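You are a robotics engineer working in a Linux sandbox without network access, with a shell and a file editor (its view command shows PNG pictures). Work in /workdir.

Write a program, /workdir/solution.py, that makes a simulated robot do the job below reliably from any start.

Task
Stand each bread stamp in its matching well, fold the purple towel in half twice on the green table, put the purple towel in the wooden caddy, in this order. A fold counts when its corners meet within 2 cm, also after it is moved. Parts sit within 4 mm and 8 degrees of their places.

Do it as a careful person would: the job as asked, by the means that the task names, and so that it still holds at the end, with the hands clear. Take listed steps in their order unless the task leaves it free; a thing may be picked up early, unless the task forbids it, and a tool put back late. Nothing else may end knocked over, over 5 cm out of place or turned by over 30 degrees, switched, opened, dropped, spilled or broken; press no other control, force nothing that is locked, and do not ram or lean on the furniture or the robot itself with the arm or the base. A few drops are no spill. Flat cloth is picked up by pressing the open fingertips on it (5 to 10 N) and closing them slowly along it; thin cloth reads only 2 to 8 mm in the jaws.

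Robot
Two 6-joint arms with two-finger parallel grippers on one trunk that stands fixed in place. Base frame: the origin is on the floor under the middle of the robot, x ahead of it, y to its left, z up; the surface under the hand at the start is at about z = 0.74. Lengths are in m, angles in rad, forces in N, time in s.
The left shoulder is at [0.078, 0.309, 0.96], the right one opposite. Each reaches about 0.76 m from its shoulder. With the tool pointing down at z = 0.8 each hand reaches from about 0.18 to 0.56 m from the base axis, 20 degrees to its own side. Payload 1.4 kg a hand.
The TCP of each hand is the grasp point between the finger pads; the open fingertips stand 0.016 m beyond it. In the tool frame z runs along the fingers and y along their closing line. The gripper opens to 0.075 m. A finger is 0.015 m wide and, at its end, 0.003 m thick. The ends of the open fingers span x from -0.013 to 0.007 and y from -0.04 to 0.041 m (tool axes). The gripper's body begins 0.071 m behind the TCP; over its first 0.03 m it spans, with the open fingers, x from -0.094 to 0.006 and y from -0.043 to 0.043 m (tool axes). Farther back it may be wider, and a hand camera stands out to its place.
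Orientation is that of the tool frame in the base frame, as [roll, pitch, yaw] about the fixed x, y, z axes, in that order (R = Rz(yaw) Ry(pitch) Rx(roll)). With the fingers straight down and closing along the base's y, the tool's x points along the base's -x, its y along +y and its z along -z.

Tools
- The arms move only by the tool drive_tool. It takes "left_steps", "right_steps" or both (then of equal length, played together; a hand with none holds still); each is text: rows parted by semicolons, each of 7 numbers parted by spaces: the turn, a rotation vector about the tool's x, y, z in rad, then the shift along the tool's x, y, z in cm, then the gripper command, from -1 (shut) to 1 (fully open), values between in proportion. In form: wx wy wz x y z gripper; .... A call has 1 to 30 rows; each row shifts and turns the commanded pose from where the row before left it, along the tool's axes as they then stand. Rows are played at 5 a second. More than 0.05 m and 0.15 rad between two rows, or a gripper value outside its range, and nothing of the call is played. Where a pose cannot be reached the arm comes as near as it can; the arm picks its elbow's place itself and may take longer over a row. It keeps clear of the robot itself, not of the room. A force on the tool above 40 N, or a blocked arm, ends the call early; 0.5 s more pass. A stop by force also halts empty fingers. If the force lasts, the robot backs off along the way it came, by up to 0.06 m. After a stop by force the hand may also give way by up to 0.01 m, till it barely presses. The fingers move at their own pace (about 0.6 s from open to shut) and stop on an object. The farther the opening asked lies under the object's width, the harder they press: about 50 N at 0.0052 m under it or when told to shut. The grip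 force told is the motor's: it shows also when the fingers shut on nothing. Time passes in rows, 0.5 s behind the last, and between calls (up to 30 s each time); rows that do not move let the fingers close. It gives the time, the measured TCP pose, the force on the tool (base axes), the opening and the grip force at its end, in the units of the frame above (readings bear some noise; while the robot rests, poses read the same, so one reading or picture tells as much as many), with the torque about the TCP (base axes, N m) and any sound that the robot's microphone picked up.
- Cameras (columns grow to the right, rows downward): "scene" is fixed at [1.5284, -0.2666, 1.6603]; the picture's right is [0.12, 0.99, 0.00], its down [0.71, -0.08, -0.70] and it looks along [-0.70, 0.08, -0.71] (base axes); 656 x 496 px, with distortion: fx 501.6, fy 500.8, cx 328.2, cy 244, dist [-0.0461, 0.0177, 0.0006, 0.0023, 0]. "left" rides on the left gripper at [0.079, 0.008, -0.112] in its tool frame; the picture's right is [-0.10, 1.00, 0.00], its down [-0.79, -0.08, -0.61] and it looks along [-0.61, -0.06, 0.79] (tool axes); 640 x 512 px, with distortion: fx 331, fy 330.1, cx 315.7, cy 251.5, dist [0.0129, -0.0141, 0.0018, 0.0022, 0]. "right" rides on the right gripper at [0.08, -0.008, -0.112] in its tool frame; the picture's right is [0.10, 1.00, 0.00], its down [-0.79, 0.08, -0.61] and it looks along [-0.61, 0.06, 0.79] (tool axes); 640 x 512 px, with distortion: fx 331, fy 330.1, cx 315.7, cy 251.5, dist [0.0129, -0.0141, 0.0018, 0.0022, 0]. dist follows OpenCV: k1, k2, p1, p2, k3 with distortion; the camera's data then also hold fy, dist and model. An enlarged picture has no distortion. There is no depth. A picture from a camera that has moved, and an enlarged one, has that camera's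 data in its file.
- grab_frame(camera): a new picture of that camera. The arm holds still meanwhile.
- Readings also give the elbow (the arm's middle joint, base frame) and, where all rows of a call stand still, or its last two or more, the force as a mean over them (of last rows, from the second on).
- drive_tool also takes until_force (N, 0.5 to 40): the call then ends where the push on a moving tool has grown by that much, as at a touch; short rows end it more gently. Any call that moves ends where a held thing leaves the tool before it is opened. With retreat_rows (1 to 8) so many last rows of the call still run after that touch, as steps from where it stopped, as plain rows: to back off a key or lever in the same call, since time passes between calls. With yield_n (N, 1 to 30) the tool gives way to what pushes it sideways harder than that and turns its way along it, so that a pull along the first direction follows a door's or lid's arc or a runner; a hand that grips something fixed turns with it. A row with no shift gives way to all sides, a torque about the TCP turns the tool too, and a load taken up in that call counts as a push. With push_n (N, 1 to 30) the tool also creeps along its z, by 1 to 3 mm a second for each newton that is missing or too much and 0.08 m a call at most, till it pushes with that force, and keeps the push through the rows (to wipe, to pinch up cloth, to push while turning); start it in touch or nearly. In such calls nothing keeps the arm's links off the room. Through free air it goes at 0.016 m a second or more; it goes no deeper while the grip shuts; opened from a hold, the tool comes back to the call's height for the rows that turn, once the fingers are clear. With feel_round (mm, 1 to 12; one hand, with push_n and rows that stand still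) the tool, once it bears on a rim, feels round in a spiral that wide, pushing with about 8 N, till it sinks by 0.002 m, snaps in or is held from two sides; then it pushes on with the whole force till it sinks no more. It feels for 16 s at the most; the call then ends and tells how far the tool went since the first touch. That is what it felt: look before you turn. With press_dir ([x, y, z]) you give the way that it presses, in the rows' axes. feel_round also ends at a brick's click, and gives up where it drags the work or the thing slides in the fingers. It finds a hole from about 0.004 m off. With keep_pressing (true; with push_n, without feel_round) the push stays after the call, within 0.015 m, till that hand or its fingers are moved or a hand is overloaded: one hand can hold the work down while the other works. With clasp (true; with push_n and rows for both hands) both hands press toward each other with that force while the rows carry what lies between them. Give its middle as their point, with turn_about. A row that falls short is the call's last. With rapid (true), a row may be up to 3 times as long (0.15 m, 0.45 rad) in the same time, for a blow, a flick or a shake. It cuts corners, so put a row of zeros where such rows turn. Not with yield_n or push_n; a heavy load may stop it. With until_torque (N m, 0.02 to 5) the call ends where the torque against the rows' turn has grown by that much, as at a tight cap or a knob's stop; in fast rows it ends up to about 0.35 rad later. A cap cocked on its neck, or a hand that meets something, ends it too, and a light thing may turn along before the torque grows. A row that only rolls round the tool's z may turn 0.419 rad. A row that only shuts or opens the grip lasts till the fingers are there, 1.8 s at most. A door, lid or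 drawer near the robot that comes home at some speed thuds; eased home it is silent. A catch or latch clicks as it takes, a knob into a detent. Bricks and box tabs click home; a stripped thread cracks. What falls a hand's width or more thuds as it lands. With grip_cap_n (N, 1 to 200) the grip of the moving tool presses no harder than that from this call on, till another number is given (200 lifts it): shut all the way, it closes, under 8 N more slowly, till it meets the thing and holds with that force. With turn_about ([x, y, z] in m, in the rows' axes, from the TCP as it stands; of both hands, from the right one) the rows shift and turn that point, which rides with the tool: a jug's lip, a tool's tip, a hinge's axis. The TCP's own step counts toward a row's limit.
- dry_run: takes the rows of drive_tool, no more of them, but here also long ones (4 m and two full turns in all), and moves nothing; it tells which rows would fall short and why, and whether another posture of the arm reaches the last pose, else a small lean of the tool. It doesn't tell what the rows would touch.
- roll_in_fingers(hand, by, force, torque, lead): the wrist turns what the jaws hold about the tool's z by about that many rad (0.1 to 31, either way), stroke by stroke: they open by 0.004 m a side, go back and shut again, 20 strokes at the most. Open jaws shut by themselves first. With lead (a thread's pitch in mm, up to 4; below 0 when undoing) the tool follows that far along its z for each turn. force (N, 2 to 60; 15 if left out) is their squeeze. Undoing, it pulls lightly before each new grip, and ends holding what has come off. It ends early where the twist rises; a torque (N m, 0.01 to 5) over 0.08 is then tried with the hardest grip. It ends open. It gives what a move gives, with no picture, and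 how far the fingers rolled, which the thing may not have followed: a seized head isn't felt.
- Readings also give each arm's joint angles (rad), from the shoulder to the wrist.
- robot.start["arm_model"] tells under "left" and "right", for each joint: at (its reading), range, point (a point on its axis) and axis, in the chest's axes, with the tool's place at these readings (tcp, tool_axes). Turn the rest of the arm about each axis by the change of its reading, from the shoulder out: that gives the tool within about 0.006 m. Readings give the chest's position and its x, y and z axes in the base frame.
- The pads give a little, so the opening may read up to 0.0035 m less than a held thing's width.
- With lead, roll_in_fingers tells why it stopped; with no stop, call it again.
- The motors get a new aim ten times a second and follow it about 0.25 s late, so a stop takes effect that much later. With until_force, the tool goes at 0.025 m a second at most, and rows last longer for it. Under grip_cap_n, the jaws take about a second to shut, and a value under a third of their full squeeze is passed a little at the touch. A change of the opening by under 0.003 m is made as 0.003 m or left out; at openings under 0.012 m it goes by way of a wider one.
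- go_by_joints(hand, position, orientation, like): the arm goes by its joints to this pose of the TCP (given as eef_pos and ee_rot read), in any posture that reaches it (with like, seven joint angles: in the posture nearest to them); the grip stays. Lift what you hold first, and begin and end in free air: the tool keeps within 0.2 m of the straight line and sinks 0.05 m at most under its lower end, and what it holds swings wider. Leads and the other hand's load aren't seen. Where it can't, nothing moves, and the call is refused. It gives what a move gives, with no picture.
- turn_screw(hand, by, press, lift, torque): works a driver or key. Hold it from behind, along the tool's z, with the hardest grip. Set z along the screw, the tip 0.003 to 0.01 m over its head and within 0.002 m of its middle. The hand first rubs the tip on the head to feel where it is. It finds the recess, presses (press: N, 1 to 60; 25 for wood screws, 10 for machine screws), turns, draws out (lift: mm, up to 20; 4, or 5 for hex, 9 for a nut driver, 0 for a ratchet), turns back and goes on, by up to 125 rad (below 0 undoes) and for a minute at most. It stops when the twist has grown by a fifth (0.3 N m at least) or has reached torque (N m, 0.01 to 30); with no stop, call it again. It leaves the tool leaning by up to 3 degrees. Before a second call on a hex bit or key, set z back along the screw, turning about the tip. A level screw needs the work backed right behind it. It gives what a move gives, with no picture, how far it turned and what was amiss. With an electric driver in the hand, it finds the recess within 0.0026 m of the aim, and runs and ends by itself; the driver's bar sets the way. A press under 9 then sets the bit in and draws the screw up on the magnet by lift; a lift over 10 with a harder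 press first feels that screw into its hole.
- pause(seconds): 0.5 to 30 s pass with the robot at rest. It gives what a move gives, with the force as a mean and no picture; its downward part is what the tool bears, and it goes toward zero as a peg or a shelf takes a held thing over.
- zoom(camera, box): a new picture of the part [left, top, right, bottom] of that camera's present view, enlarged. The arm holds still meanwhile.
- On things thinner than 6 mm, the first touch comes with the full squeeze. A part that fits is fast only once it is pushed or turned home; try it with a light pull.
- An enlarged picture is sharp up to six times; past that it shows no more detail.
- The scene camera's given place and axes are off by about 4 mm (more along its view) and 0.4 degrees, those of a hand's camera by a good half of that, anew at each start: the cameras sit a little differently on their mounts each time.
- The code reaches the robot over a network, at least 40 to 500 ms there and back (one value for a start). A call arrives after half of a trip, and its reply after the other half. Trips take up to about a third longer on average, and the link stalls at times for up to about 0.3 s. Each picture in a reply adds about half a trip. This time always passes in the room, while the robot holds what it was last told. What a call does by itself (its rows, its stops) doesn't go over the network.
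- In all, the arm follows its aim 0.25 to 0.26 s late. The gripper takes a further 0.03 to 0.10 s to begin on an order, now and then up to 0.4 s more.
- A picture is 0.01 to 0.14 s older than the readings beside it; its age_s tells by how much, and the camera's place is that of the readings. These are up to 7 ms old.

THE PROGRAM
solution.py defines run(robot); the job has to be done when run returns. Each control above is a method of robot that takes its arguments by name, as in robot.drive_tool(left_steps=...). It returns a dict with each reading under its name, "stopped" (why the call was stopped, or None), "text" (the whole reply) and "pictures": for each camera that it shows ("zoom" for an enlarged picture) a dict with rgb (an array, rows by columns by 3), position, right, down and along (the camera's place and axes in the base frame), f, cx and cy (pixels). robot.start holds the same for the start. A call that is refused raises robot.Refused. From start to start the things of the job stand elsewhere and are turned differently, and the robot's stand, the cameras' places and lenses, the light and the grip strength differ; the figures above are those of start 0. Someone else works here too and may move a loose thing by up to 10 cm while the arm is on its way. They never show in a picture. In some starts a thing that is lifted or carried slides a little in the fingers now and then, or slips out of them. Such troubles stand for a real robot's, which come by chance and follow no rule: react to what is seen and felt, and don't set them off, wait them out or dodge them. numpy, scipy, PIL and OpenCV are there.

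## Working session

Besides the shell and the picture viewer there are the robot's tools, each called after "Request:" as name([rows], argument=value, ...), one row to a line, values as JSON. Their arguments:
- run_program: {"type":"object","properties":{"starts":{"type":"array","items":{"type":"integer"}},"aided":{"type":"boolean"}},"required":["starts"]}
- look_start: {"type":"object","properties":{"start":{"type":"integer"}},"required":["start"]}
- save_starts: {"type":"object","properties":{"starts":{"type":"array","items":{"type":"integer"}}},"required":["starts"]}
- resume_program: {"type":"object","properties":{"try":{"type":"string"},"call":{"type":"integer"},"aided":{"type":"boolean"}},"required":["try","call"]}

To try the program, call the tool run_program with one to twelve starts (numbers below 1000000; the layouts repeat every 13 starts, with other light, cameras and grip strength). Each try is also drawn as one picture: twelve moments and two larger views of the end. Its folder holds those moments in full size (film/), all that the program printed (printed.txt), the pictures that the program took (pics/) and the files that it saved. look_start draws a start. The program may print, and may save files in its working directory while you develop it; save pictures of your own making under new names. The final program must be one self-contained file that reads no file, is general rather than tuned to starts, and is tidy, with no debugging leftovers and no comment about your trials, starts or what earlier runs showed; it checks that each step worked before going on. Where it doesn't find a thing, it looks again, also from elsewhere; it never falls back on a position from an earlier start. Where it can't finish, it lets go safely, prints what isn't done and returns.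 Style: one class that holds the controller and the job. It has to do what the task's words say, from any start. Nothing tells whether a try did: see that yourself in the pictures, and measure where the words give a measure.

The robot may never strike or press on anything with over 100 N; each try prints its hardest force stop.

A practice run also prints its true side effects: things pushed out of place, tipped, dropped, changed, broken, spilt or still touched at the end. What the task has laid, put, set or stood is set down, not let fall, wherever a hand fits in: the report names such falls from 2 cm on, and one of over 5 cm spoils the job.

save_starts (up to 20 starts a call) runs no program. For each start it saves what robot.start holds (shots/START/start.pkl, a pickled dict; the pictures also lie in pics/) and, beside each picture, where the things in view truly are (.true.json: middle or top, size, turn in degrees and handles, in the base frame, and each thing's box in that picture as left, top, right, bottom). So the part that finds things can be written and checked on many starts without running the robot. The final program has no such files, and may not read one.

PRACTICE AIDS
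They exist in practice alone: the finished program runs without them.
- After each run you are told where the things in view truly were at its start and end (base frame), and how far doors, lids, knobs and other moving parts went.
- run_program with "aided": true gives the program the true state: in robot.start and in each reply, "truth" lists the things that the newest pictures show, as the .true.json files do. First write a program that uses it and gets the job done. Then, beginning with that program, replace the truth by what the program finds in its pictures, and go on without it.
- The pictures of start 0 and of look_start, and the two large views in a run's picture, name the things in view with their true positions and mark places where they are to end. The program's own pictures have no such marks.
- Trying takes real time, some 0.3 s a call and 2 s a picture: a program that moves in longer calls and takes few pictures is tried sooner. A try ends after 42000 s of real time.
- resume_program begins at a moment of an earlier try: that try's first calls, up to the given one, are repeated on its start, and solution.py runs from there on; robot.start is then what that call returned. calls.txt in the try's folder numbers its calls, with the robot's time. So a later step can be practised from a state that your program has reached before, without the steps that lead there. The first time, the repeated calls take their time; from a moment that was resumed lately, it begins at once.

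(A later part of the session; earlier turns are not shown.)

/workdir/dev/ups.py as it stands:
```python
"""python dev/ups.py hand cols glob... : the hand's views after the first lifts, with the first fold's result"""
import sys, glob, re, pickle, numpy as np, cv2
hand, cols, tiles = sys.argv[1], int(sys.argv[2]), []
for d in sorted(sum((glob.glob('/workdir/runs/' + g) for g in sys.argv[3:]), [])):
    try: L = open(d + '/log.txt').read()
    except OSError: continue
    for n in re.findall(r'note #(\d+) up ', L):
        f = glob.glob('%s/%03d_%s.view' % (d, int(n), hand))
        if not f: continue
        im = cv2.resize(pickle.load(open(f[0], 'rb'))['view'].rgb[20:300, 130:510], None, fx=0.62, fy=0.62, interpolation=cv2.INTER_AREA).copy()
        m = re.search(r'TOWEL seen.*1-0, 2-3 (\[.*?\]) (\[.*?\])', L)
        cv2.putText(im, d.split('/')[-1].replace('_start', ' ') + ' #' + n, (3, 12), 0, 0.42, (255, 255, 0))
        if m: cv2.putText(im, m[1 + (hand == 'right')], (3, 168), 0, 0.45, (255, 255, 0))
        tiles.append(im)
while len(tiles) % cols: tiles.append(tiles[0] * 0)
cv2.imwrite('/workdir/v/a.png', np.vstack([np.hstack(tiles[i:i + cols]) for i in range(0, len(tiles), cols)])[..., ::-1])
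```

Request:
run_program(starts=[1019,1020,1024,1026,1027,1029])

```text
start 1019: the program ran to its end; ended at 389 s after 216 calls; force stops 0; side effects: none; picture: runs/183_start1019/film.png
truly, at the start (base frame, m): wooden caddy middle [0.52, 0.24, 0.755], turned 90.0 degrees; smallest bread stamp middle [0.541, 0.426, 0.796], turned -157.0 degrees; small bread stamp middle [0.774, 0.491, 0.755], turned -108.0 degrees; medium bread stamp middle [0.383, 0.438, 0.796], turned 47.0 degrees; large bread stamp middle [0.475, 0.438, 0.796], turned -77.0 degrees; largest bread stamp middle [0.6, 0.453, 0.796], turned 92.0 degrees; purple towel middle [0.511, -0.275, 0.74], its own corners [[0.678, -0.043, 0.741], [0.361, -0.037, 0.742], [0.35, -0.497, 0.734], [0.667, -0.501, 0.73]], 100% lying open; green table top [0.72, 0.12, 0.74], turned 90.0 degrees; wooden caddy top [0.52, 0.204, 0.748], turned 90.0 degrees; stamp board middle [0.536, 0.451, 0.745], turned 92.0 degrees; creased white napkin middle [0.179, 1.001, 0.86], its own corners [[0.333, 0.863, 0.86], [0.336, 1.125, 0.86], [0.033, 1.133, 0.86], [0.03, 0.871, 0.86]], 100% lying open
truly, at the end (base frame, m): wooden caddy middle [0.52, 0.24, 0.755], turned 90.0 degrees; smallest bread stamp middle [0.636, 0.341, 0.794], turned -147.0 degrees; small bread stamp middle [0.59, 0.342, 0.794], turned -22.0 degrees; medium bread stamp middle [0.539, 0.342, 0.794], turned 18.0 degrees; large bread stamp middle [0.482, 0.341, 0.794], turned -139.0 degrees; largest bread stamp middle [0.417, 0.341, 0.794], turned 142.0 degrees; purple towel middle [0.528, 0.203, 0.752], its own corners [[0.421, 0.127, 0.749], [0.42, 0.119, 0.751], [0.426, 0.122, 0.752], [0.431, 0.117, 0.754]], 27%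 lying open; green table top [0.72, 0.12, 0.74], turned 90.0 degrees; wooden caddy top [0.52, 0.204, 0.748], turned 90.0 degrees; stamp board middle [0.536, 0.451, 0.745], turned 92.0 degrees
truly, parts that move: iron heat dial turns from 0 (shut) to 270 (open) degrees: 0 at the start, 0 to 0 on the way, 0 at the end; noodle machine crank turns from 0 (shut) to 360 (open) degrees: -0 at the start, -0 to -0 on the way, -0 at the end
Done.

start 1020: the program ran to its end; ended at 463 s after 240 calls; force stops 0; side effects: none; picture: runs/183_start1020/film.png
truly, at the start (base frame, m): wooden caddy middle [0.47, 0.14, 0.755], turned 90.0 degrees; smallest bread stamp middle [0.487, 0.35, 0.796], turned 90.0 degrees; small bread stamp middle [0.73, 0.277, 0.756], turned -111.0 degrees; medium bread stamp middle [0.34, 0.487, 0.757], turned -13.0 degrees; large bread stamp middle [0.426, 0.35, 0.796], turned 90.0 degrees; largest bread stamp middle [0.586, 0.412, 0.791], turned -72.0 degrees; purple towel middle [0.465, -0.375, 0.74], its own corners [[0.679, -0.186, 0.741], [0.371, -0.11, 0.742], [0.259, -0.558, 0.741], [0.566, -0.596, 0.693]], 100% lying open; green table top [0.67, 0.02, 0.74], turned 90.0 degrees; wooden caddy top [0.47, 0.104, 0.748], turned 90.0 degrees; stamp board middle [0.49, 0.35, 0.745], turned 90.0 degrees
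truly, at the end (base frame, m): wooden caddy middle [0.47, 0.14, 0.755], turned 90.0 degrees; smallest bread stamp middle [0.587, 0.241, 0.794], turned 70.0 degrees; small bread stamp middle [0.54, 0.241, 0.794], turned 133.0 degrees; medium bread stamp middle [0.489, 0.24, 0.794], turned -112.0 degrees; large bread stamp middle [0.432, 0.241, 0.794], turned 60.0 degrees; largest bread stamp middle [0.366, 0.24, 0.794], turned -72.0 degrees; purple towel middle [0.459, 0.108, 0.752], its own corners [[0.352, 0.032, 0.749], [0.35, 0.025, 0.751], [0.352, 0.034, 0.752], [0.354, 0.028, 0.754]], 27% lying open; green table top [0.67, 0.02, 0.74], turned 90.0 degrees; wooden caddy top [0.47, 0.104, 0.748], turned 90.0 degrees; stamp board middle [0.49, 0.35, 0.745], turned 90.0 degrees
truly, parts that move: noodle machine crank turns from 0 (shut) to 360 (open) degrees: -0 at the start, -0 to -0 on the way, -0 at the end
Looking again: the small stamp sits badly in the hand.
Done.

start 1024: the program ran to its end; ended at 446 s after 247 calls; force stops 0; side effects: none; picture: runs/183_start1024/film.png
truly, at the start (base frame, m): wooden caddy middle [0.52, 0.19, 0.755], turned 90.0 degrees; smallest bread stamp middle [0.747, 0.448, 0.754], turned -86.0 degrees; small bread stamp middle [0.683, 0.369, 0.796], turned -169.0 degrees; medium bread stamp middle [0.367, 0.536, 0.757], turned -117.0 degrees; large bread stamp middle [0.476, 0.4, 0.796], turned 90.0 degrees; largest bread stamp middle [0.589, 0.459, 0.792], turned 58.0 degrees; purple towel middle [0.504, -0.321, 0.74], its own corners [[0.63, -0.064, 0.741], [0.316, -0.112, 0.742], [0.384, -0.554, 0.713], [0.697, -0.521, 0.741]], 100% lying open; green table top [0.72, 0.07, 0.74],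 turned 90.0 degrees; wooden caddy top [0.52, 0.154, 0.748], turned 90.0 degrees; stamp board middle [0.54, 0.4, 0.745], turned 90.0 degrees
truly, at the end (base frame, m): wooden caddy middle [0.52, 0.19, 0.755], turned 90.0 degrees; smallest bread stamp middle [0.636, 0.29, 0.794], turned -104.0 degrees; small bread stamp middle [0.59, 0.291, 0.794], turned -149.0 degrees; medium bread stamp middle [0.539, 0.29, 0.794], turned -62.0 degrees; large bread stamp middle [0.481, 0.29, 0.794], turned 69.0 degrees; largest bread stamp middle [0.416, 0.29, 0.794], turned 59.0 degrees; purple towel middle [0.523, 0.157, 0.752], its own corners [[0.412, 0.082, 0.749], [0.415, 0.075, 0.75], [0.419, 0.078, 0.752], [0.426, 0.069, 0.753]], 27% lying open; green table top [0.72, 0.07, 0.74], turned 90.0 degrees; wooden caddy top [0.52, 0.154, 0.748], turned 90.0 degrees; stamp board middle [0.537, 0.399, 0.745], turned 90.0 degrees
truly, parts that move: iron heat dial turns from 0 (shut) to 270 (open) degrees: 0 at the start, 0 to 0 on the way, 0 at the end; noodle machine crank turns from 0 (shut) to 360 (open) degrees: -0 at the start, -0 to -0 on the way, -0 at the end
Looking again: the medium stamp sits badly in the hand.
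Done.

start 1026: the program ran to its end; ended at 401 s after 206 calls; force stops 0; side effects: none; picture: runs/183_start1026/film.png
truly, at the start (base frame, m): wooden caddy middle [0.47, 0.14, 0.755], turned 90.0 degrees; smallest bread stamp middle [0.495, 0.346, 0.796], turned 87.0 degrees; small bread stamp middle [0.657, 0.445, 0.755], turned -15.0 degrees; medium bread stamp middle [0.348, 0.49, 0.757], turned 4.0 degrees; large bread stamp middle [0.435, 0.384, 0.796], turned 110.0 degrees; largest bread stamp middle [0.57, 0.37, 0.796], turned 2.0 degrees; purple towel middle [0.466, -0.408, 0.737], its own corners [[0.58, -0.149, 0.741], [0.269, -0.211, 0.742], [0.357, -0.593, 0.663], [0.666, -0.597, 0.728]], 94% lying open; green table top [0.67, 0.02, 0.74], turned 90.0 degrees; wooden caddy top [0.47, 0.104, 0.748], turned 90.0 degrees; stamp board middle [0.498, 0.346, 0.745], turned 87.0 degrees
truly, at the end (base frame, m): wooden caddy middle [0.47, 0.14, 0.755], turned 90.0 degrees; smallest bread stamp middle [0.586, 0.241, 0.794], turned 117.0 degrees; small bread stamp middle [0.54, 0.241, 0.794], turned -119.0 degrees; medium bread stamp middle [0.488, 0.24, 0.794], turned 135.0 degrees; large bread stamp middle [0.431, 0.241, 0.794], turned 70.0 degrees; largest bread stamp middle [0.367, 0.242, 0.794], turned -78.0 degrees; purple towel middle [0.464, 0.1, 0.752], its own corners [[0.355, 0.029, 0.749], [0.351, 0.024, 0.751], [0.352, 0.032, 0.752], [0.355, 0.031, 0.754]], 27% lying open; green table top [0.67, 0.02, 0.74], turned 90.0 degrees; wooden caddy top [0.47, 0.104, 0.748], turned 90.0 degrees; stamp board middle [0.498, 0.346, 0.745], turned 87.0 degrees
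truly, parts that move: iron heat dial turns from 0 (shut) to 270 (open) degrees: 0 at the start, 0 to 0 on the way, 0 at the end; noodle machine crank turns from 0 (shut) to 360 (open) degrees: -0 at the start, -0 to -0 on the way, -0 at the end
Done.

start 1027: the program ran to its end; ended at 413 s after 208 calls; force stops 0; side effects: none; picture: runs/183_start1027/film.png
truly, at the start (base frame, m): wooden caddy middle [0.476, 0.097, 0.755], turned 89.0 degrees; smallest bread stamp middle [0.487, 0.3, 0.796], turned 90.0 degrees; small bread stamp middle [0.647, 0.314, 0.796], turned 8.0 degrees; medium bread stamp middle [0.314, 0.441, 0.757], turned -160.0 degrees; large bread stamp middle [0.426, 0.3, 0.796], turned 90.0 degrees; largest bread stamp middle [0.559, 0.333, 0.796], turned -11.0 degrees; purple towel middle [0.459, -0.414, 0.74], its own corners [[0.664, -0.215, 0.741], [0.353, -0.155, 0.742], [0.262, -0.606, 0.741], [0.573, -0.655, 0.715]], 100% lying open; green table top [0.67, -0.03, 0.74], turned 90.0 degrees; wooden caddy top [0.476, 0.061, 0.748], turned 89.0 degrees; stamp board middle [0.49, 0.3, 0.745], turned 90.0 degrees
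truly, at the end (base frame, m): wooden caddy middle [0.477, 0.096, 0.755], turned 89.0 degrees; smallest bread stamp middle [0.595, 0.195, 0.794], turned 41.0 degrees; small bread stamp middle [0.548, 0.195, 0.794], turned 18.0 degrees; medium bread stamp middle [0.497, 0.197, 0.794], turned -43.0 degrees; large bread stamp middle [0.439, 0.197, 0.794], turned 61.0 degrees; largest bread stamp middle [0.374, 0.198, 0.794], turned -74.0 degrees; purple towel middle [0.481, 0.065, 0.752], its own corners [[0.374, -0.007, 0.749], [0.375, -0.014, 0.751], [0.37, -0.007, 0.752], [0.372, -0.012, 0.754]], 27% lying open; green table top [0.67, -0.03, 0.74], turned 90.0 degrees; wooden caddy top [0.476, 0.06, 0.748], turned 89.0 degrees; stamp board middle [0.49, 0.3, 0.745], turned 90.0 degrees
truly, parts that move: iron heat dial turns from 0 (shut) to 270 (open) degrees: 0 at the start, 0 to 0 on the way, 0 at the end; noodle machine crank turns from 0 (shut) to 360 (open) degrees: -0 at the start, -0 to -0 on the way, -0 at the end
Looking again: the large stamp is not where it was.
Done.

start 1029: the program ran to its end; ended at 453 s after 207 calls; force stops 0; side effects: none; picture: runs/183_start1029/film.png
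truly, at the start (base frame, m): wooden caddy middle [0.47, 0.19, 0.755], turned 90.0 degrees; smallest bread stamp middle [0.493, 0.373, 0.796], turned -91.0 degrees; small bread stamp middle [0.628, 0.4, 0.796], turned 91.0 degrees; medium bread stamp middle [0.335, 0.413, 0.796], turned -56.0 degrees; large bread stamp middle [0.475, 0.545, 0.759], turned 2.0 degrees; largest bread stamp middle [0.557, 0.398, 0.796], turned 91.0 degrees; purple towel middle [0.407, -0.353, 0.736], its own corners [[0.596, -0.142, 0.741], [0.281, -0.104, 0.742], [0.254, -0.528, 0.69], [0.536, -0.535, 0.675]], 93% lying open; green table top [0.67, 0.07, 0.74], turned 90.0 degrees; wooden caddy top [0.47, 0.154, 0.748], turned 90.0 degrees; stamp board middle [0.493, 0.396, 0.745], turned 91.0 degrees
truly, at the end (base frame, m): wooden caddy middle [0.47, 0.19, 0.755], turned 90.0 degrees; smallest bread stamp middle [0.587, 0.291, 0.794], turned -61.0 degrees; small bread stamp middle [0.54, 0.29, 0.794], turned 121.0 degrees; medium bread stamp middle [0.489, 0.29, 0.794], turned -85.0 degrees; large bread stamp middle [0.432, 0.29, 0.794], turned -152.0 degrees; largest bread stamp middle [0.366, 0.29, 0.794], turned 42.0 degrees; purple towel middle [0.468, 0.153, 0.752], its own corners [[0.36, 0.079, 0.749], [0.361, 0.071, 0.75], [0.362, 0.077, 0.753], [0.364, 0.075, 0.754]], 26% lying open; green table top [0.67, 0.07, 0.74], turned 90.0 degrees; wooden caddy top [0.47, 0.154, 0.748], turned 90.0 degrees; stamp board middle [0.493, 0.396, 0.745], turned 91.0 degrees
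truly, parts that move: noodle machine crank turns from 0 (shut) to 360 (open) degrees: -0 at the start, -0 to -0 on the way, -0 at the end
Done.
```

```bash
cd /workdir; for s in 1019 1024; do echo == $s; sed -n '/===== fold_lengthwise/,/===== stand/p' runs/183_start$s/log.txt | grep -v "routes\|slide \[\|lack\|^ \[" | sed 's/  */ /g; s/ 0.74 //g' | cut -c1-150; done
```

```text
== 1019
===== fold_lengthwise 133 t 216.7 real 856
 note #134 lean 3.1416
 note #140 lean 0.3
 note #142 across 0.003 along -0.0126 stripes [-0.1052 -0.0525 -0.0012 0.05 0.1008]
 note #143 across -0.0114 along -0.0002 stripes [-0.1065 -0.0565 -0.0067 0.0418 0.0908]
 note #144 misses [[ 0.0011 0.0022 0. ]
 note #145 misses [[-0.0003 0.0018 0. ]
 note #145 touch [ 0.0069 -0.0025]
 note #146 cant [-0.2865 -1.1459] now [-0.174 -1.3339]
 note #147 w [0.0019 0.0019] grip [33.9 33.4]
 note #149 up [-0.089 -0.0367 -0.0022 0.027 0.0768 0.1265] w 0.0019 lean 0.3142 room 0.0932
 note #150 up [-0.0835 -0.0342 0.0228 0.0705 0.1185] w 0.0019 lean 0.0094 room 0.571
 note #151 w [0.0019 0.0019] grip [33.7 33.5]
===== fold_across 154 t 257.7 real 1105
 note #157 rough [ 0.4266 -0.4151] side [ 0.3456 -0.3781] hem [ 0.4187 -0.4061] edge [ 0.4187 -0.4775]
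 note #157 length 0.465 breadth 0.1588 angle -0.0381 short 0.0889 aside 0.0085
 note #165 rough [ 0.4215 -0.5028] side [ 0.3435 -0.4637] hem [ 0.4159 -0.4928] edge [ 0.4159 -0.4776]
 note #165 length 0.465 breadth 0.1573 angle -0.0114 short 0.0023 aside 0.0034
 note #169 rough [ 0.4215 -0.5028] side [ 0.3434 -0.4637] hem [ 0.4158 -0.4938] edge [ 0.4158 -0.4781]
0.27 #171 r t 286.6 [ 0.4105 -0.4608 0.7487] err [ 1.8 -0.4 2.3] [-0.8 -0.1 0.3] dq [ 5. -10. 2. -4. 9. 3.] F [-4.3, 3.7, 1.8] w 0.0721 0.0
 note #176 bite 0.0152 aside 0.0726 tail [ 0.3387 -0.035] drawn -0.002 w 0.0024
 note #177 miss [-0.0013 -0.0007 0.0212] w 0.0024
===== stow_towel 180 t 304.4 real 1350
 note #181 length 0.2394 breadth 0.1717 miss [-0.0411 -0.1382 0. ] angle 1.7301
 note #187 length 0.231 breadth 0.163 miss [-0.0015 -0.0142 0. ] angle -0.1021
 note #190 rough [ 0.3466 -0.0355] side [ 0.3955 -0.1196] hem [ 0.3519 -0.0688] edge [ 0.3165 -0.0688]
 note #190 length 0.2311 breadth 0.163 angle -0.1021 short 0.0528 aside 0.026
 note #199 rough [ 0.3003 -0.0123] side [ 0.3421 -0.1006] hem [ 0.3012 -0.0464] edge [ 0.317 -0.0464]
 note #199 length 0.2302 breadth 0.1629 angle -0.0209 short 0.0016 aside 0.0028
 note #200 caddy_share 0.9759 moved [0.0001 0.0001 0. ] shift [0 0] score 0.9049000144004822
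0.27 #202 l t 349.8 [ 0.3328 -0.0398 0.7526] err [-1.3 -0.6 6.2] [-0.3 0.9 0. ] dq [ -2. -26. -0. 31. -14. 9.] F [-2.9, 2.3, 2.9] w 0.0721 0.5
 note #211 length 0.2291 breadth 0.1609 miss [ 0.0083 -0.0007 0. ] angle -0.0198 jut [-0.0136 -0.0125]
===== stand_stamps 211 t 373.3 real 1773
== 1024
===== fold_lengthwise 147 t 251.0 real 919
 note #148 lean 3.1416
 note #154 lean 0.3
 note #156 across -0.0001 along -0.0077 stripes [-0.1058 -0.0537 -0.0027 0.048 0.098 ]
 note #157 across -0.0068 along 0.0005 stripes [-0.106 -0.0552 -0.0055 0.0438 0.0935]
 note #158 misses [[-0.0002 0.0031 0. ]
 note #159 misses [[-0.0007 -0.0012 0. ]
 note #159 touch [ 0.0058 -0.0004]
 note #160 cant [-0.2865 -1.1459] now [-0.3069 -1.0454]
 note #161 w [0.0019 0.0014] grip [51.5 52.2]
 note #163 up [-0.0855 -0.036 -0.003 0.0288 0.0785 0.127 ] w 0.0019 lean 0.3143 room 0.1318
 note #164 up [-0.1278 -0.0812 -0.0335 0.0003 0.0375 0.0788 0.126 ] w 0.0014 lean 0.0088 room 0.2599
 note #166 across -0.0199 along -0.0081 stripes [-0.094 -0.0457 -0.0155 0.0305 0.0818 0.1303]
 note #167 misses [[-0.0025 -0.0014 0. ]]
 note #168 misses [[-0.0001 -0.0019 0. ]]
 note #168 touch [-0.0006]
 note #169 cant [-0.9951] now [-1.6172]
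 note #170 w [0.0024] grip [51.8]
 note #172 up [-0.1047 -0.0547 -0.008 0.0238 0.072 0.1213] w 0.0024 lean 0.0126 room 0.4248
 note #174 across -0.0036 along -0.0014 stripes [-0.121 -0.0722 -0.0242 0.01 0.0483 0.0968]
 note #175 misses [[-0.0015 -0.0034 0. ]]
 note #176 misses [[-0.0009 0. 0. ]]
 note #176 touch [0.0004]
 note #177 cant [-1.9283] now [-1.7102]
 note #178 w [0.0019] grip [51.5]
 note #180 up [-0.084 -0.034 0.0245 0.0725 0.1218] w 0.0019 lean 0.0069 room 0.3461
 note #181 w [0.0019 0.0019] grip [51.9 52.1]
===== fold_across 184 t 317.1 real 1437
 note #187 rough [ 0.4173 -0.4586] side [ 0.3373 -0.4177] hem [ 0.409 -0.4476] edge [ 0.409 -0.5294]
 note #187 length 0.465 breadth 0.1555 angle 0.0108 short 0.0993 aside -0.0066
 note #196 rough [ 0.425 -0.5561] side [ 0.349 -0.5157] hem [ 0.4209 -0.5451] edge [ 0.4209 -0.5286]
 note #196 length 0.465 breadth 0.155 angle 0.0049 short 0.001 aside 0.0011
 note #200 rough [ 0.425 -0.5561] side [ 0.347 -0.5157] hem [ 0.4189 -0.5451] edge [ 0.4189 -0.5291]
0.33000000000000007 #202 r t 346.6 [ 0.4117 -0.5133 0.7483] err [-1.2 -2.1 2.3] [-0.5 0.2 0.1] dq [-2. -7. -0. 5. 10. -3.] F [-3.2, 5.3, 1.9] w 0.072 
 note #207 bite 0.0165 aside 0.0712 tail [ 0.3477 -0.0871] drawn -0.002 w 0.0026
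 note #208 miss [ 0. -0.0033 0.0192] w 0.0026
===== stow_towel 211 t 363.8 real 1689
 note #212 length 0.2374 breadth 0.1747 miss [-0.0365 -0.1402 0. ] angle 1.7102
 note #218 length 0.2398 breadth 0.1644 miss [-0.0138 -0.0152 0. ] angle -0.0788
 note #221 rough [ 0.3356 -0.0849] side [ 0.3827 -0.1738] hem [ 0.349 -0.1213] edge [ 0.3184 -0.1213]
 note #221 length 0.2399 breadth 0.1644 angle -0.0781 short 0.0481 aside 0.0247
 note #230 rough [ 0.2926 -0.0605] side [ 0.3345 -0.1493] hem [ 0.2979 -0.095] edge [ 0.3188 -0.095]
 note #230 length 0.2358 breadth 0.1626 angle -0.0207 short -0.0034 aside 0.0002
 note #231 caddy_share 0.9699 moved [ 0.0001 -0. 0. ] shift [0 0] score 0.8737999796867371
0.27 #233 l t 409.0 [ 0.3343 -0.0889 0.7524] err [-1.6 -1. 6. ] [-0.4 0.8 -0. ] dq [ -0. -21. 1. 23. -13. 9.] F [-0.6, -2.4, 1.5] w 0.0717 0.1
 note #242 length 0.2367 breadth 0.1641 miss [-0.0009 0.0018 -0. ] angle -0.0141 jut [-0.0176 -0.0105]
===== stand_stamps 242 t 432.8 real 2127
```

```bash
cd /workdir; cat src/c_b_stamps.py
```

```text
    # ---- handling the stamps

    def follow_caddy(self, scene):
        """Follows the caddy, and the stamps in it, to where a view from the scene camera shows it; returns how far that is."""
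        old, moved, seated = self.caddy, Record(**vars(self.caddy)), self.seated()
        shift, score = best_shift(scene, moved, 60, seated)
        if score > 1.2 * best_shift(scene, moved, 2, seated)[1]:
            moved.t = on_level(scene, project(scene, moved.t) + shift, TABLE_Z)
        fit = align_flat([scene], moved, others=seated)
        self.note(caddy_share=fit.share, moved=moved.t - self.caddy.t, shift=shift, score=score)
        if fit.share < 0.35:
            self.find_caddy()
        elif np.linalg.norm(moved.t - old.t) > 0.002:
            self.caddy = moved
        self.stamps.update({stamp.kind: self.in_its_well(stamp.kind) for stamp in seated})
        return np.linalg.norm(self.caddy.t - old.t)

    def in_its_well(self, kind):
        return stamp_body(kind, np.eye(3), self.well(kind))

    def seated(self):
        return [stamp for stamp in self.stamps.values() if self.in_well(stamp)]

    def within_search(self, points):
        """Whether these points lie over the part of the table where a stamp can be."""
        x, y, _ = np.moveaxis(points - self.table_corner, -1, 0)
        return (x > 0) & (x < 0.62) & (y > TABLE_LENGTH - 0.7) & (y < TABLE_LENGTH)

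    def survey(self):
        """Finds the caddy, the board and every stamp; while one is missing, it looks from more sides and at what may be it."""
        self.park(LEFT)
        views = [self.scene_view(placed(self.caddy, np.array([0.04, 0.17, 0.03])), 0.78)]
        self.follow_caddy(views[0])
        self.board = board_body(*find_rectangle(views[0], (BOARD, WHITE, WOOD), (0.16, 0.04), TABLE_Z + 0.01, [self.caddy]))
        align_flat(views, self.board, others=[self.caddy])
        seated, self.stamps, doubtful = self.seated(), {}, []
        for beside, swerve, least in ((0.15, 1.2, 0.3), (0.15, -0.6, 0.3), (0.3, 0.4, 0.25), (0.05, 1.2, 0.2), (0.2, 0, 0.13)):
            point = max(doubtful, key=lambda stamp: stamp.score).t if doubtful else placed(self.caddy, beside * Y)
            with suppress(Trouble):
                views.append(self.look_at(LEFT, flat(point) + 0.03 * Z, 0.36, 0.4, swerve=swerve))
                self.fix_view(views[-1], seated)
            doubtful = self.pick_out(views, least)
            if len(self.stamps) == len(WELLS):
                break

    def pick_out(self, views, least):
        """Notes the missing stamps that the views show in their wells, or elsewhere with this score; returns the doubtful finds."""
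        for view in views:
            view.chance[:WOOD] *= self.within_search(on_level(view, np.indices(view.image.shape[1::-1], float).T, TABLE_Z + 0.03))
        doubtful = []
        for kind in (RED, BLUE, GREEN, WHITE, YELLOW):
            if kind not in self.stamps:
                at_home, others = self.in_its_well(kind), [*self.bodies(), beyond_body(self.table_corner)]
                score, stamp = score_stamp(views, at_home, others, (3, 2)), find_stamp(views, kind, others, self.within_search)
                self.note(kind=kind, score=stamp.score, seated=score, off=at_home.t - self.well(kind))
                if score > max(0.09, 0.4 * stamp.score) and self.in_well(at_home):
                    self.stamps[kind] = self.in_its_well(kind)
                elif stamp.score > least:
                    let_rest(views, stamp, others)
                    self.stamps[kind] = stamp
                elif stamp.score > 0.06:
                    doubtful.append(stamp)
        return doubtful

    def fix_view(self, view, others=()):
        """Corrects the camera of a hand's picture by the caddy; returns whether that is seen well enough."""
        axes, origin = view.R, view.t
        fit = align_camera(view, self.caddy, 12, (0.015, 0.003), others)
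        self.note(caddy=fit.share, count=fit.count, values=fit.values)
        if fit.share < 0.4 or fit.count < 100:
            view.R, view.t = axes, origin
        return view.t is not origin

    def go(self, *steps, pace=0.035):
        self.lead({LEFT: steps}, pace)

    def settle(self, step, back, within):
        """Brings the tool to a step from a little way back, till it truly rests there.

        The soft joints stop short by their friction, but alike each time that they come the same way.
        """
        for tries in range(4):
            self.go(step._replace(position=step.position + back, rows=2), step, pace=0.015)
            (position, axes), goal = self.pose(LEFT), self.goal[LEFT]
            miss = (position - goal.position) * [1, 1, 0.4]
            if tries > 1 and np.linalg.norm(miss) > 0.01:
                raise Trouble("something is in the left hand's way")
            if tries == 3 or np.linalg.norm(miss) + 0.05 * np.linalg.norm(turn_between(axes, goal.axes)) < within:
                return
            self.trim[LEFT] = self.trim[LEFT] + (0.9 - 0.15 * tries) * (self.joints(LEFT, *goal[:2]) - self.joints(LEFT, position, axes)).clip(-0.04, 0.04)

    def raised(self, step, rise, hand=LEFT):
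        """The step moved up, and toward the shoulder as far as the arm's reach asks for."""
        inward = unit(flat(shoulder(hand)) - flat(step.position))
        positions = step.position + rise * (Z + np.arange(0, 2, 0.1)[:, None] * inward)
        return step._replace(position=positions[(self.room(hand, positions, step.axes) > 0.02).argmax()])

    def travel(self, hand, end):
        """Leads a hand, with the stamp that it may hold, to a step by the lowest way that keeps clear."""
        self.trim[hand], start = np.zeros(6), self.goal[hand]
        end = end._replace(opening=start.opening if end.opening is None else end.opening, push=0.0)
        bodies, routes = self.bodies(self.held and self.held.kind), []
        for top in min(start.position[2], end.position[2]) + np.arange(0.01, 0.2, 0.02):
            up, down = (self.raised(step, max(0, top - step.position[2]), hand) for step in (start, end))
            corners = [start, up, *self.sweep(hand, up, down), end]
            poses = [between(*pair, part) for pair in zip(corners, corners[1:]) for part in np.linspace(0, 1, 7)[1:]]
            positions, axes = np.array([pose.position for pose in poses]), np.array([pose.axes for pose in poses])
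            gap = hand_gaps(positions, axes, end.opening if self.held is None else self.width(hand), bodies)
            if self.held:
                gap = np.minimum(gap, gaps(positions[:, None] + stamp_points(self.held) @ axes.transpose(0, 2, 1), bodies).min(1))
            away = np.minimum(*(np.linalg.norm(positions - step.position, axis=1) for step in (start, end)))
            lack = (np.minimum(0.014, 0.3 * away) - gap).max() + 10 * max(0, -self.room(hand, positions, axes).min())
            routes.append((max(lack, 0) + 0.001 * top, corners))
            if lack <= 0:
                break
        self.note(routes=len(routes), lack=lack)
        self.lead({hand: min(routes, key=lambda route: route[0])[1][1:]}, 0.028 if self.held else 0.04)

    def see_held(self, view):
        """Notes how the stamp sits in the hand, if a picture shows that well enough; returns it as it hangs in the room."""
        pose, others, fits = self.pose(LEFT), self.bodies(self.held.kind), []
        for swing, slide in product((0, 0.2, -0.2, 0.45, -0.45), (0, 0.008, -0.008, 0.017)):
            stamp = carried(self.held, HAND, (pose[0], pose[1] @ turn(swing * Y)))
            stamp.t = stamp.t - slide * stamp.R[:, 2]
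            fit = align_stamp([view], stamp, others, (10, 5, 3, 2), 0.002, 0.1)
            fits.append((fit.share * (fit.count > 25) - 0.1 * abs(swing) - 3 * abs(slide), stamp))
            if fits[0][0] > 0.4:
                break
        stamp = max([(0.2, carried(self.held, HAND, pose)), *fits], key=lambda fit: fit[0])[1]
        self.note(held=max(fit[0] for fit in fits), first=fits[0][0], count=fit.count)
        if self.width(LEFT) < 0.012:
            raise Trouble(f"the {STAMP_NAMES[stamp.kind]} stamp has left the hand")
        self.held = carried(stamp, pose, HAND)
        return stamp

    def take(self, stamp, grasp):
        """Looks at a stamp from close by, grips it where it is now and lifts it."""
        step, others, failed = grasp.step, self.bodies(stamp.kind), self.failed_grasps[stamp.kind]
        failed.append(step.axes)
        self.travel(LEFT, step._replace(position=step.position + HOVER * backing(step.axes)))
        view, seen = self.hand_view(LEFT), stamp_body(stamp.kind, stamp.R, stamp.t)
        seen.t = seen.t + view.R[:, :2] @ best_shift(view, seen, 20, others)[0] / view.K[0, 0] * np.linalg.norm(seen.t - view.t)
        fit = align_stamp([view], seen, others, (6, 4, 2), 0.002, [0.01, 0.01, 0.05])
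        self.note(seen=fit.share, count=fit.count, shift=seen.t - stamp.t, way=seen.R[:, 2], novel=novelty([view], seen, others))
        if fit.share < 0.35 / len(failed) or seen.R[:, 2] @ stamp.R[:, 2] < 0.97 or novelty([view], seen, others) < 0.1:
            raise Trouble(f"the {STAMP_NAMES[stamp.kind]} stamp is not where it was")
        self.stamps[stamp.kind] = seen
        spin = turn(np.cross(stamp.R[:, 2], seen.R[:, 2]))
        position, axes = seen.t + spin @ (step.position - stamp.t), spin @ step.axes
        self.settle(Step(position + 0.012 * backing(axes), axes), 0.03 * backing(axes), 0.003)
        self.go(Step(position - 0.002 * Z))
        self.held = carried(seen, self.pose(LEFT), HAND)
        self.held.t[1] -= placed(self.held, grasp.along * Z)[1]
        self.go(Step(opening=0.0), Step(rows=1))
        if self.width(LEFT) < 0.012:
            self.held = None
            raise Trouble(f"the fingers missed the {STAMP_NAMES[stamp.kind]} stamp")
        self.trim[LEFT] = np.zeros(6)
        self.go(self.raised(self.goal[LEFT], 0.035), pace=0.018)
        failed.pop()

    def put(self, goals, upright, opening):
        """Carries the stamp over one of the goals, aims it there by the hand's picture and sets it down."""
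        stamp = self.see_held(self.hand_view(LEFT)) if upright else carried(self.held, HAND, self.pose(LEFT))
        placings = self.placings(stamp, Step(*self.pose(LEFT), opening), goals, upright)
        if not placings:
            raise Trouble(f"the {STAMP_NAMES[stamp.kind]} stamp sits badly in the hand")
        step, goal, into_well = placings[0].step, placings[0].goal, covers(self.caddy, placings[0].goal)
        rise = 0.023 if into_well else 0.008
        self.travel(LEFT, self.raised(step, rise + 0.012))
        for _ in range(5):
            position, axes = self.pose(LEFT)
            if upright:
                view, up = self.hand_view(LEFT), Z
                stamp = self.see_held(view)
                if into_well:
                    goal, up = self.see_well(view, stamp)
                spin = turn(np.cross(stamp.R[:, 2], up))
                step = Step(goal + spin @ (position - stamp.t), spin @ axes)
                self.note(fix=step.position + rise * Z - position, spin=turn_between(axes, step.axes))
            self.settle(step._replace(position=step.position + rise * Z), 0.02 * Z, 0.0013 if into_well else 0.004)
            if np.linalg.norm(turn_between(axes, step.axes)) < 0.12:
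                self.go(Step(step.position + 0.004 * Z), Step(step.position - 0.004 * Z), pace=0.008)
                self.note(over=self.pose(LEFT)[0] - step.position)
                if self.pose(LEFT)[0][2] < step.position[2] + 0.007:
                    return self.release(opening)
                self.go(self.raised(step, rise + 0.015))
        raise Trouble(f"the {STAMP_NAMES[stamp.kind]} stamp does not go down at its place")

    def see_well(self, view, stamp):
        """The bottom of a stamp's well and the way up from it, as seen from the hand that holds the stamp."""
        fixed = Record(**vars(view))
        if not self.fix_view(fixed, [stamp, *self.bodies(stamp.kind)[1:]]):
            raise Trouble("the caddy is not where it was")
        caddy = carried(self.caddy, (fixed.t, fixed.R), (view.t, view.R))
        return placed(caddy, WELLS[stamp.kind]), caddy.R[:, 2]

    def release(self, opening):
        """Lets go of the stamp, backs off and checks that it stays as it was set."""
        stamp, (position, axes) = carried(self.held, HAND, self.pose(LEFT)), self.goal[LEFT][:2]
        kind, into_well = stamp.kind, np.linalg.norm(stamp.t - self.well(stamp.kind)) < 0.015
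        self.stamps[kind], self.held = self.in_its_well(kind) if into_well else stamp, None
        self.go(Step(opening=opening), Step(position + 0.03 * backing(axes)), Step(position + HOVER * backing(axes)), pace=0.018)
        view, stamp, others = self.hand_view(LEFT), Record(**vars(self.stamps[kind])), self.bodies(kind)
        if into_well:
            self.fix_view(view, self.bodies()[1:])
        fit = align_stamp([view], stamp, others, (10, 5, 3, 2), 0.002, 0.05)
        self.note(left=fit.share, count=fit.count, values=fit.values, well=stamp.t - self.well(kind))
        if fit.share < 0.35 or into_well and not self.in_well(stamp):
            raise Trouble(f"the {STAMP_NAMES[kind]} stamp did not stay as it was set")
        if not into_well:
            let_rest([view], stamp, others)
            self.stamps[kind] = stamp

    def set_stamp_down(self):
        """Puts a stamp that the left hand may still hold on the table, if need be right where it is."""
        for upright in (True, False):
            if self.held and self.width(LEFT) > 0.012:
                with suppress(Trouble):
                    self.put(self.free_spots(self.held.kind), upright, 0.06)
        if self.held and self.width(LEFT) > 0.012:
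            height = stamp_points(carried(self.held, HAND, self.pose(LEFT)))[:, 2].min() - TABLE_Z
            with suppress(Trouble):
                self.drive({LEFT: [Step(self.goal[LEFT].position - height * Z)]}, until_force=8)
        self.held = None

    def clear_hand(self, hand):
        """Opens a hand as far as it takes to let go, and lifts it clear."""
        self.trim[hand], step = np.zeros(6), self.goal[hand]
        steps = [Step(opening=max(step.opening, min(FULL_OPENING, self.width(hand) + 0.018)))]
        if step.position[2] < TABLE_Z + 0.12:
            step = self.raised(step._replace(position=step.position - 0.025 * step.axes[:, 2], opening=None, push=0.0), 0.025, hand)
            steps += [step, self.raised(step, max(0, TABLE_Z + 0.19 - step.position[2]), hand)]
        with suppress(Trouble):
            self.drive({hand: steps}, 0.025)

    def stand_stamps(self):
        """Brings every stamp into its well, and looks at all of them again after a mishap and at the end."""
        for _ in range(4):
            try:
                self.survey()
                if len(self.seated()) == len(WELLS):
                    return self.park(LEFT)
                for _ in range(12):
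                    waiting = [stamp for stamp in self.stamps.values() if not self.in_well(stamp)]
                    if waiting:
                        move = self.next_move(waiting)
                        self.take(move.stamp, move.grasp)
                        self.put(move.goals, move.upright, move.grasp.step.opening)
            except Trouble as trouble:
                print(f"Looking again: {trouble}.")
            self.set_stamp_down()
            self.clear_hand(LEFT)
        raise Trouble("not every stamp stands in its well")
```

```bash
cd /workdir; sed -i "s/\[20:300, 130:510\]/[130:400, 130:510] if hand == 'right' else pickle.load(open(f[0], 'rb'))['view'].rgb[20:300, 130:510]/; s/for n in re.findall(r'note #(\\\\d+) up ', L):/for n, w in re.findall(r'note #(\\\\d+) up .* w (\\\\S+)', L):/; s/+ ' #' + n,/+ ' #' + n + ' ' + w,/; s/(3, 168)/(3, 160)/" dev/ups.py; python dev/ups.py right 6 '162*' '182*' '183*'
```

```text
(no output)
```

View /workdir/v/a.png

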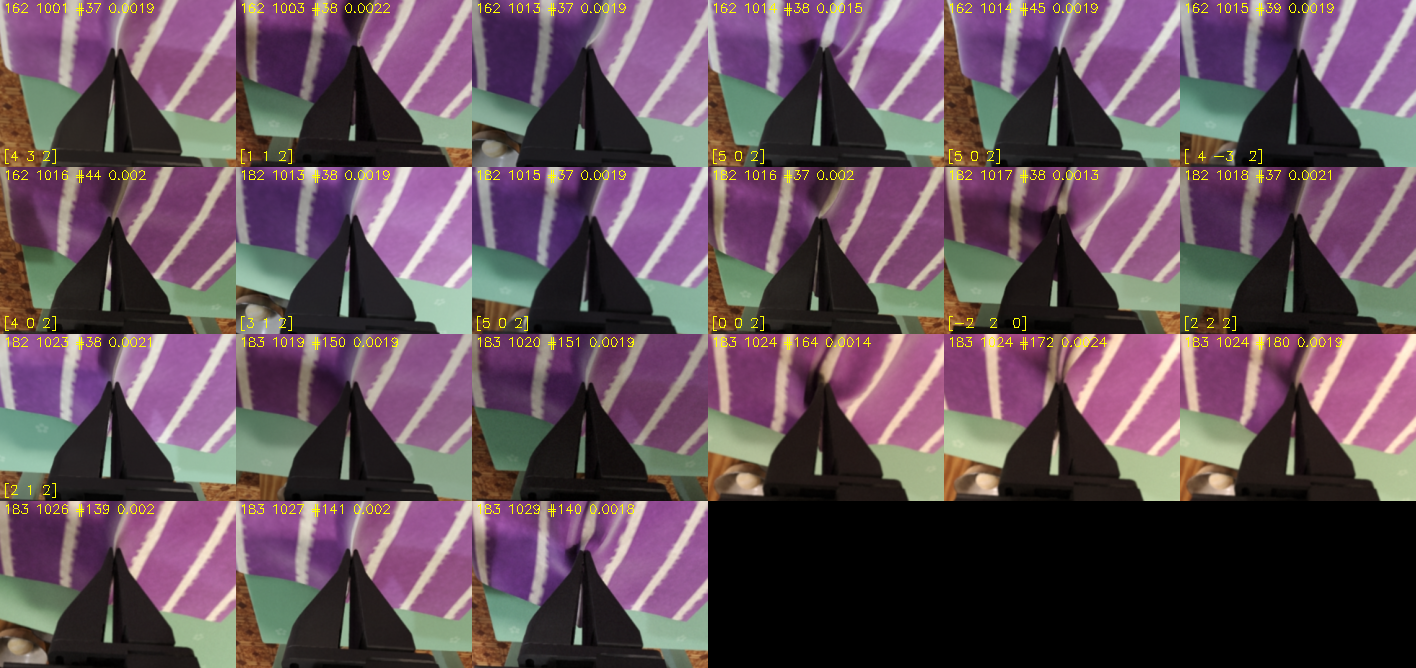

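```bash
cd /workdir; ls src; wc -l src/*.py; cat src/build.sh; cat src/release.py
```

```text
a_clear.py
a_head.py
a_stamps.py
b_job.py
build.sh
c_a_stamps.py
c_b_stamps.py
c_towel.py
cl.sh
dev_tail.py
e66.py
e80.py
e81.py
e82.py
e83.py
e84.py
e85.py
e86.py
e87.py
e88.py
e89.py
e90.py
e91.py
f.sh
g.sh
h.sh
l.sh
last.sh
release.py
res.sh
st.sh
x_cloth.py
    47 src/a_clear.py
   558 src/a_head.py
   115 src/a_stamps.py
   229 src/b_job.py
   111 src/c_a_stamps.py
   255 src/c_b_stamps.py
   436 src/c_towel.py
   137 src/dev_tail.py
    10 src/e66.py
     2 src/e80.py
    10 src/e81.py
     3 src/e82.py
    23 src/e83.py
    23 src/e84.py
    38 src/e85.py
     7 src/e86.py
    29 src/e87.py
    19 src/e88.py
     5 src/e89.py
    20 src/e90.py
    31 src/e91.py
    10 src/release.py
     0 src/x_cloth.py
  2118 total
#!/bin/sh
# build.sh experiment.py
cd /workdir/src; cat a_head.py a_stamps.py a_clear.py b_job.py $(ls c_*.py 2>/dev/null) dev_tail.py x_cloth.py "$1" > ../solution.py; python -c "import ast;ast.parse(open('../solution.py').read())"
"""Builds the final solution.py: the sources without the development lines."""
import re, ast, glob, os
os.chdir('/workdir/src')
text = ''.join(open(f).read() for f in ['a_head.py', 'a_stamps.py', 'a_clear.py', 'b_job.py'] + sorted(glob.glob('c_*.py')))
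lines = [l for l in text.split('\n') if not re.match(r'\s*self\.(note|show|raw|peek)\(|\s*self\.fit_log', l)]
text = '\n'.join(lines).rstrip('\n') + '\n\n\ndef run(robot):\n    Job(robot).run()\n'
ast.parse(text)
assert not re.search(r"\bP\[|\.note\(|\.raw\(|\.show\(|log\(\'", text)
open('../solution.py', 'w').write(text)
print(len(text.split('\n')), 'lines')
```

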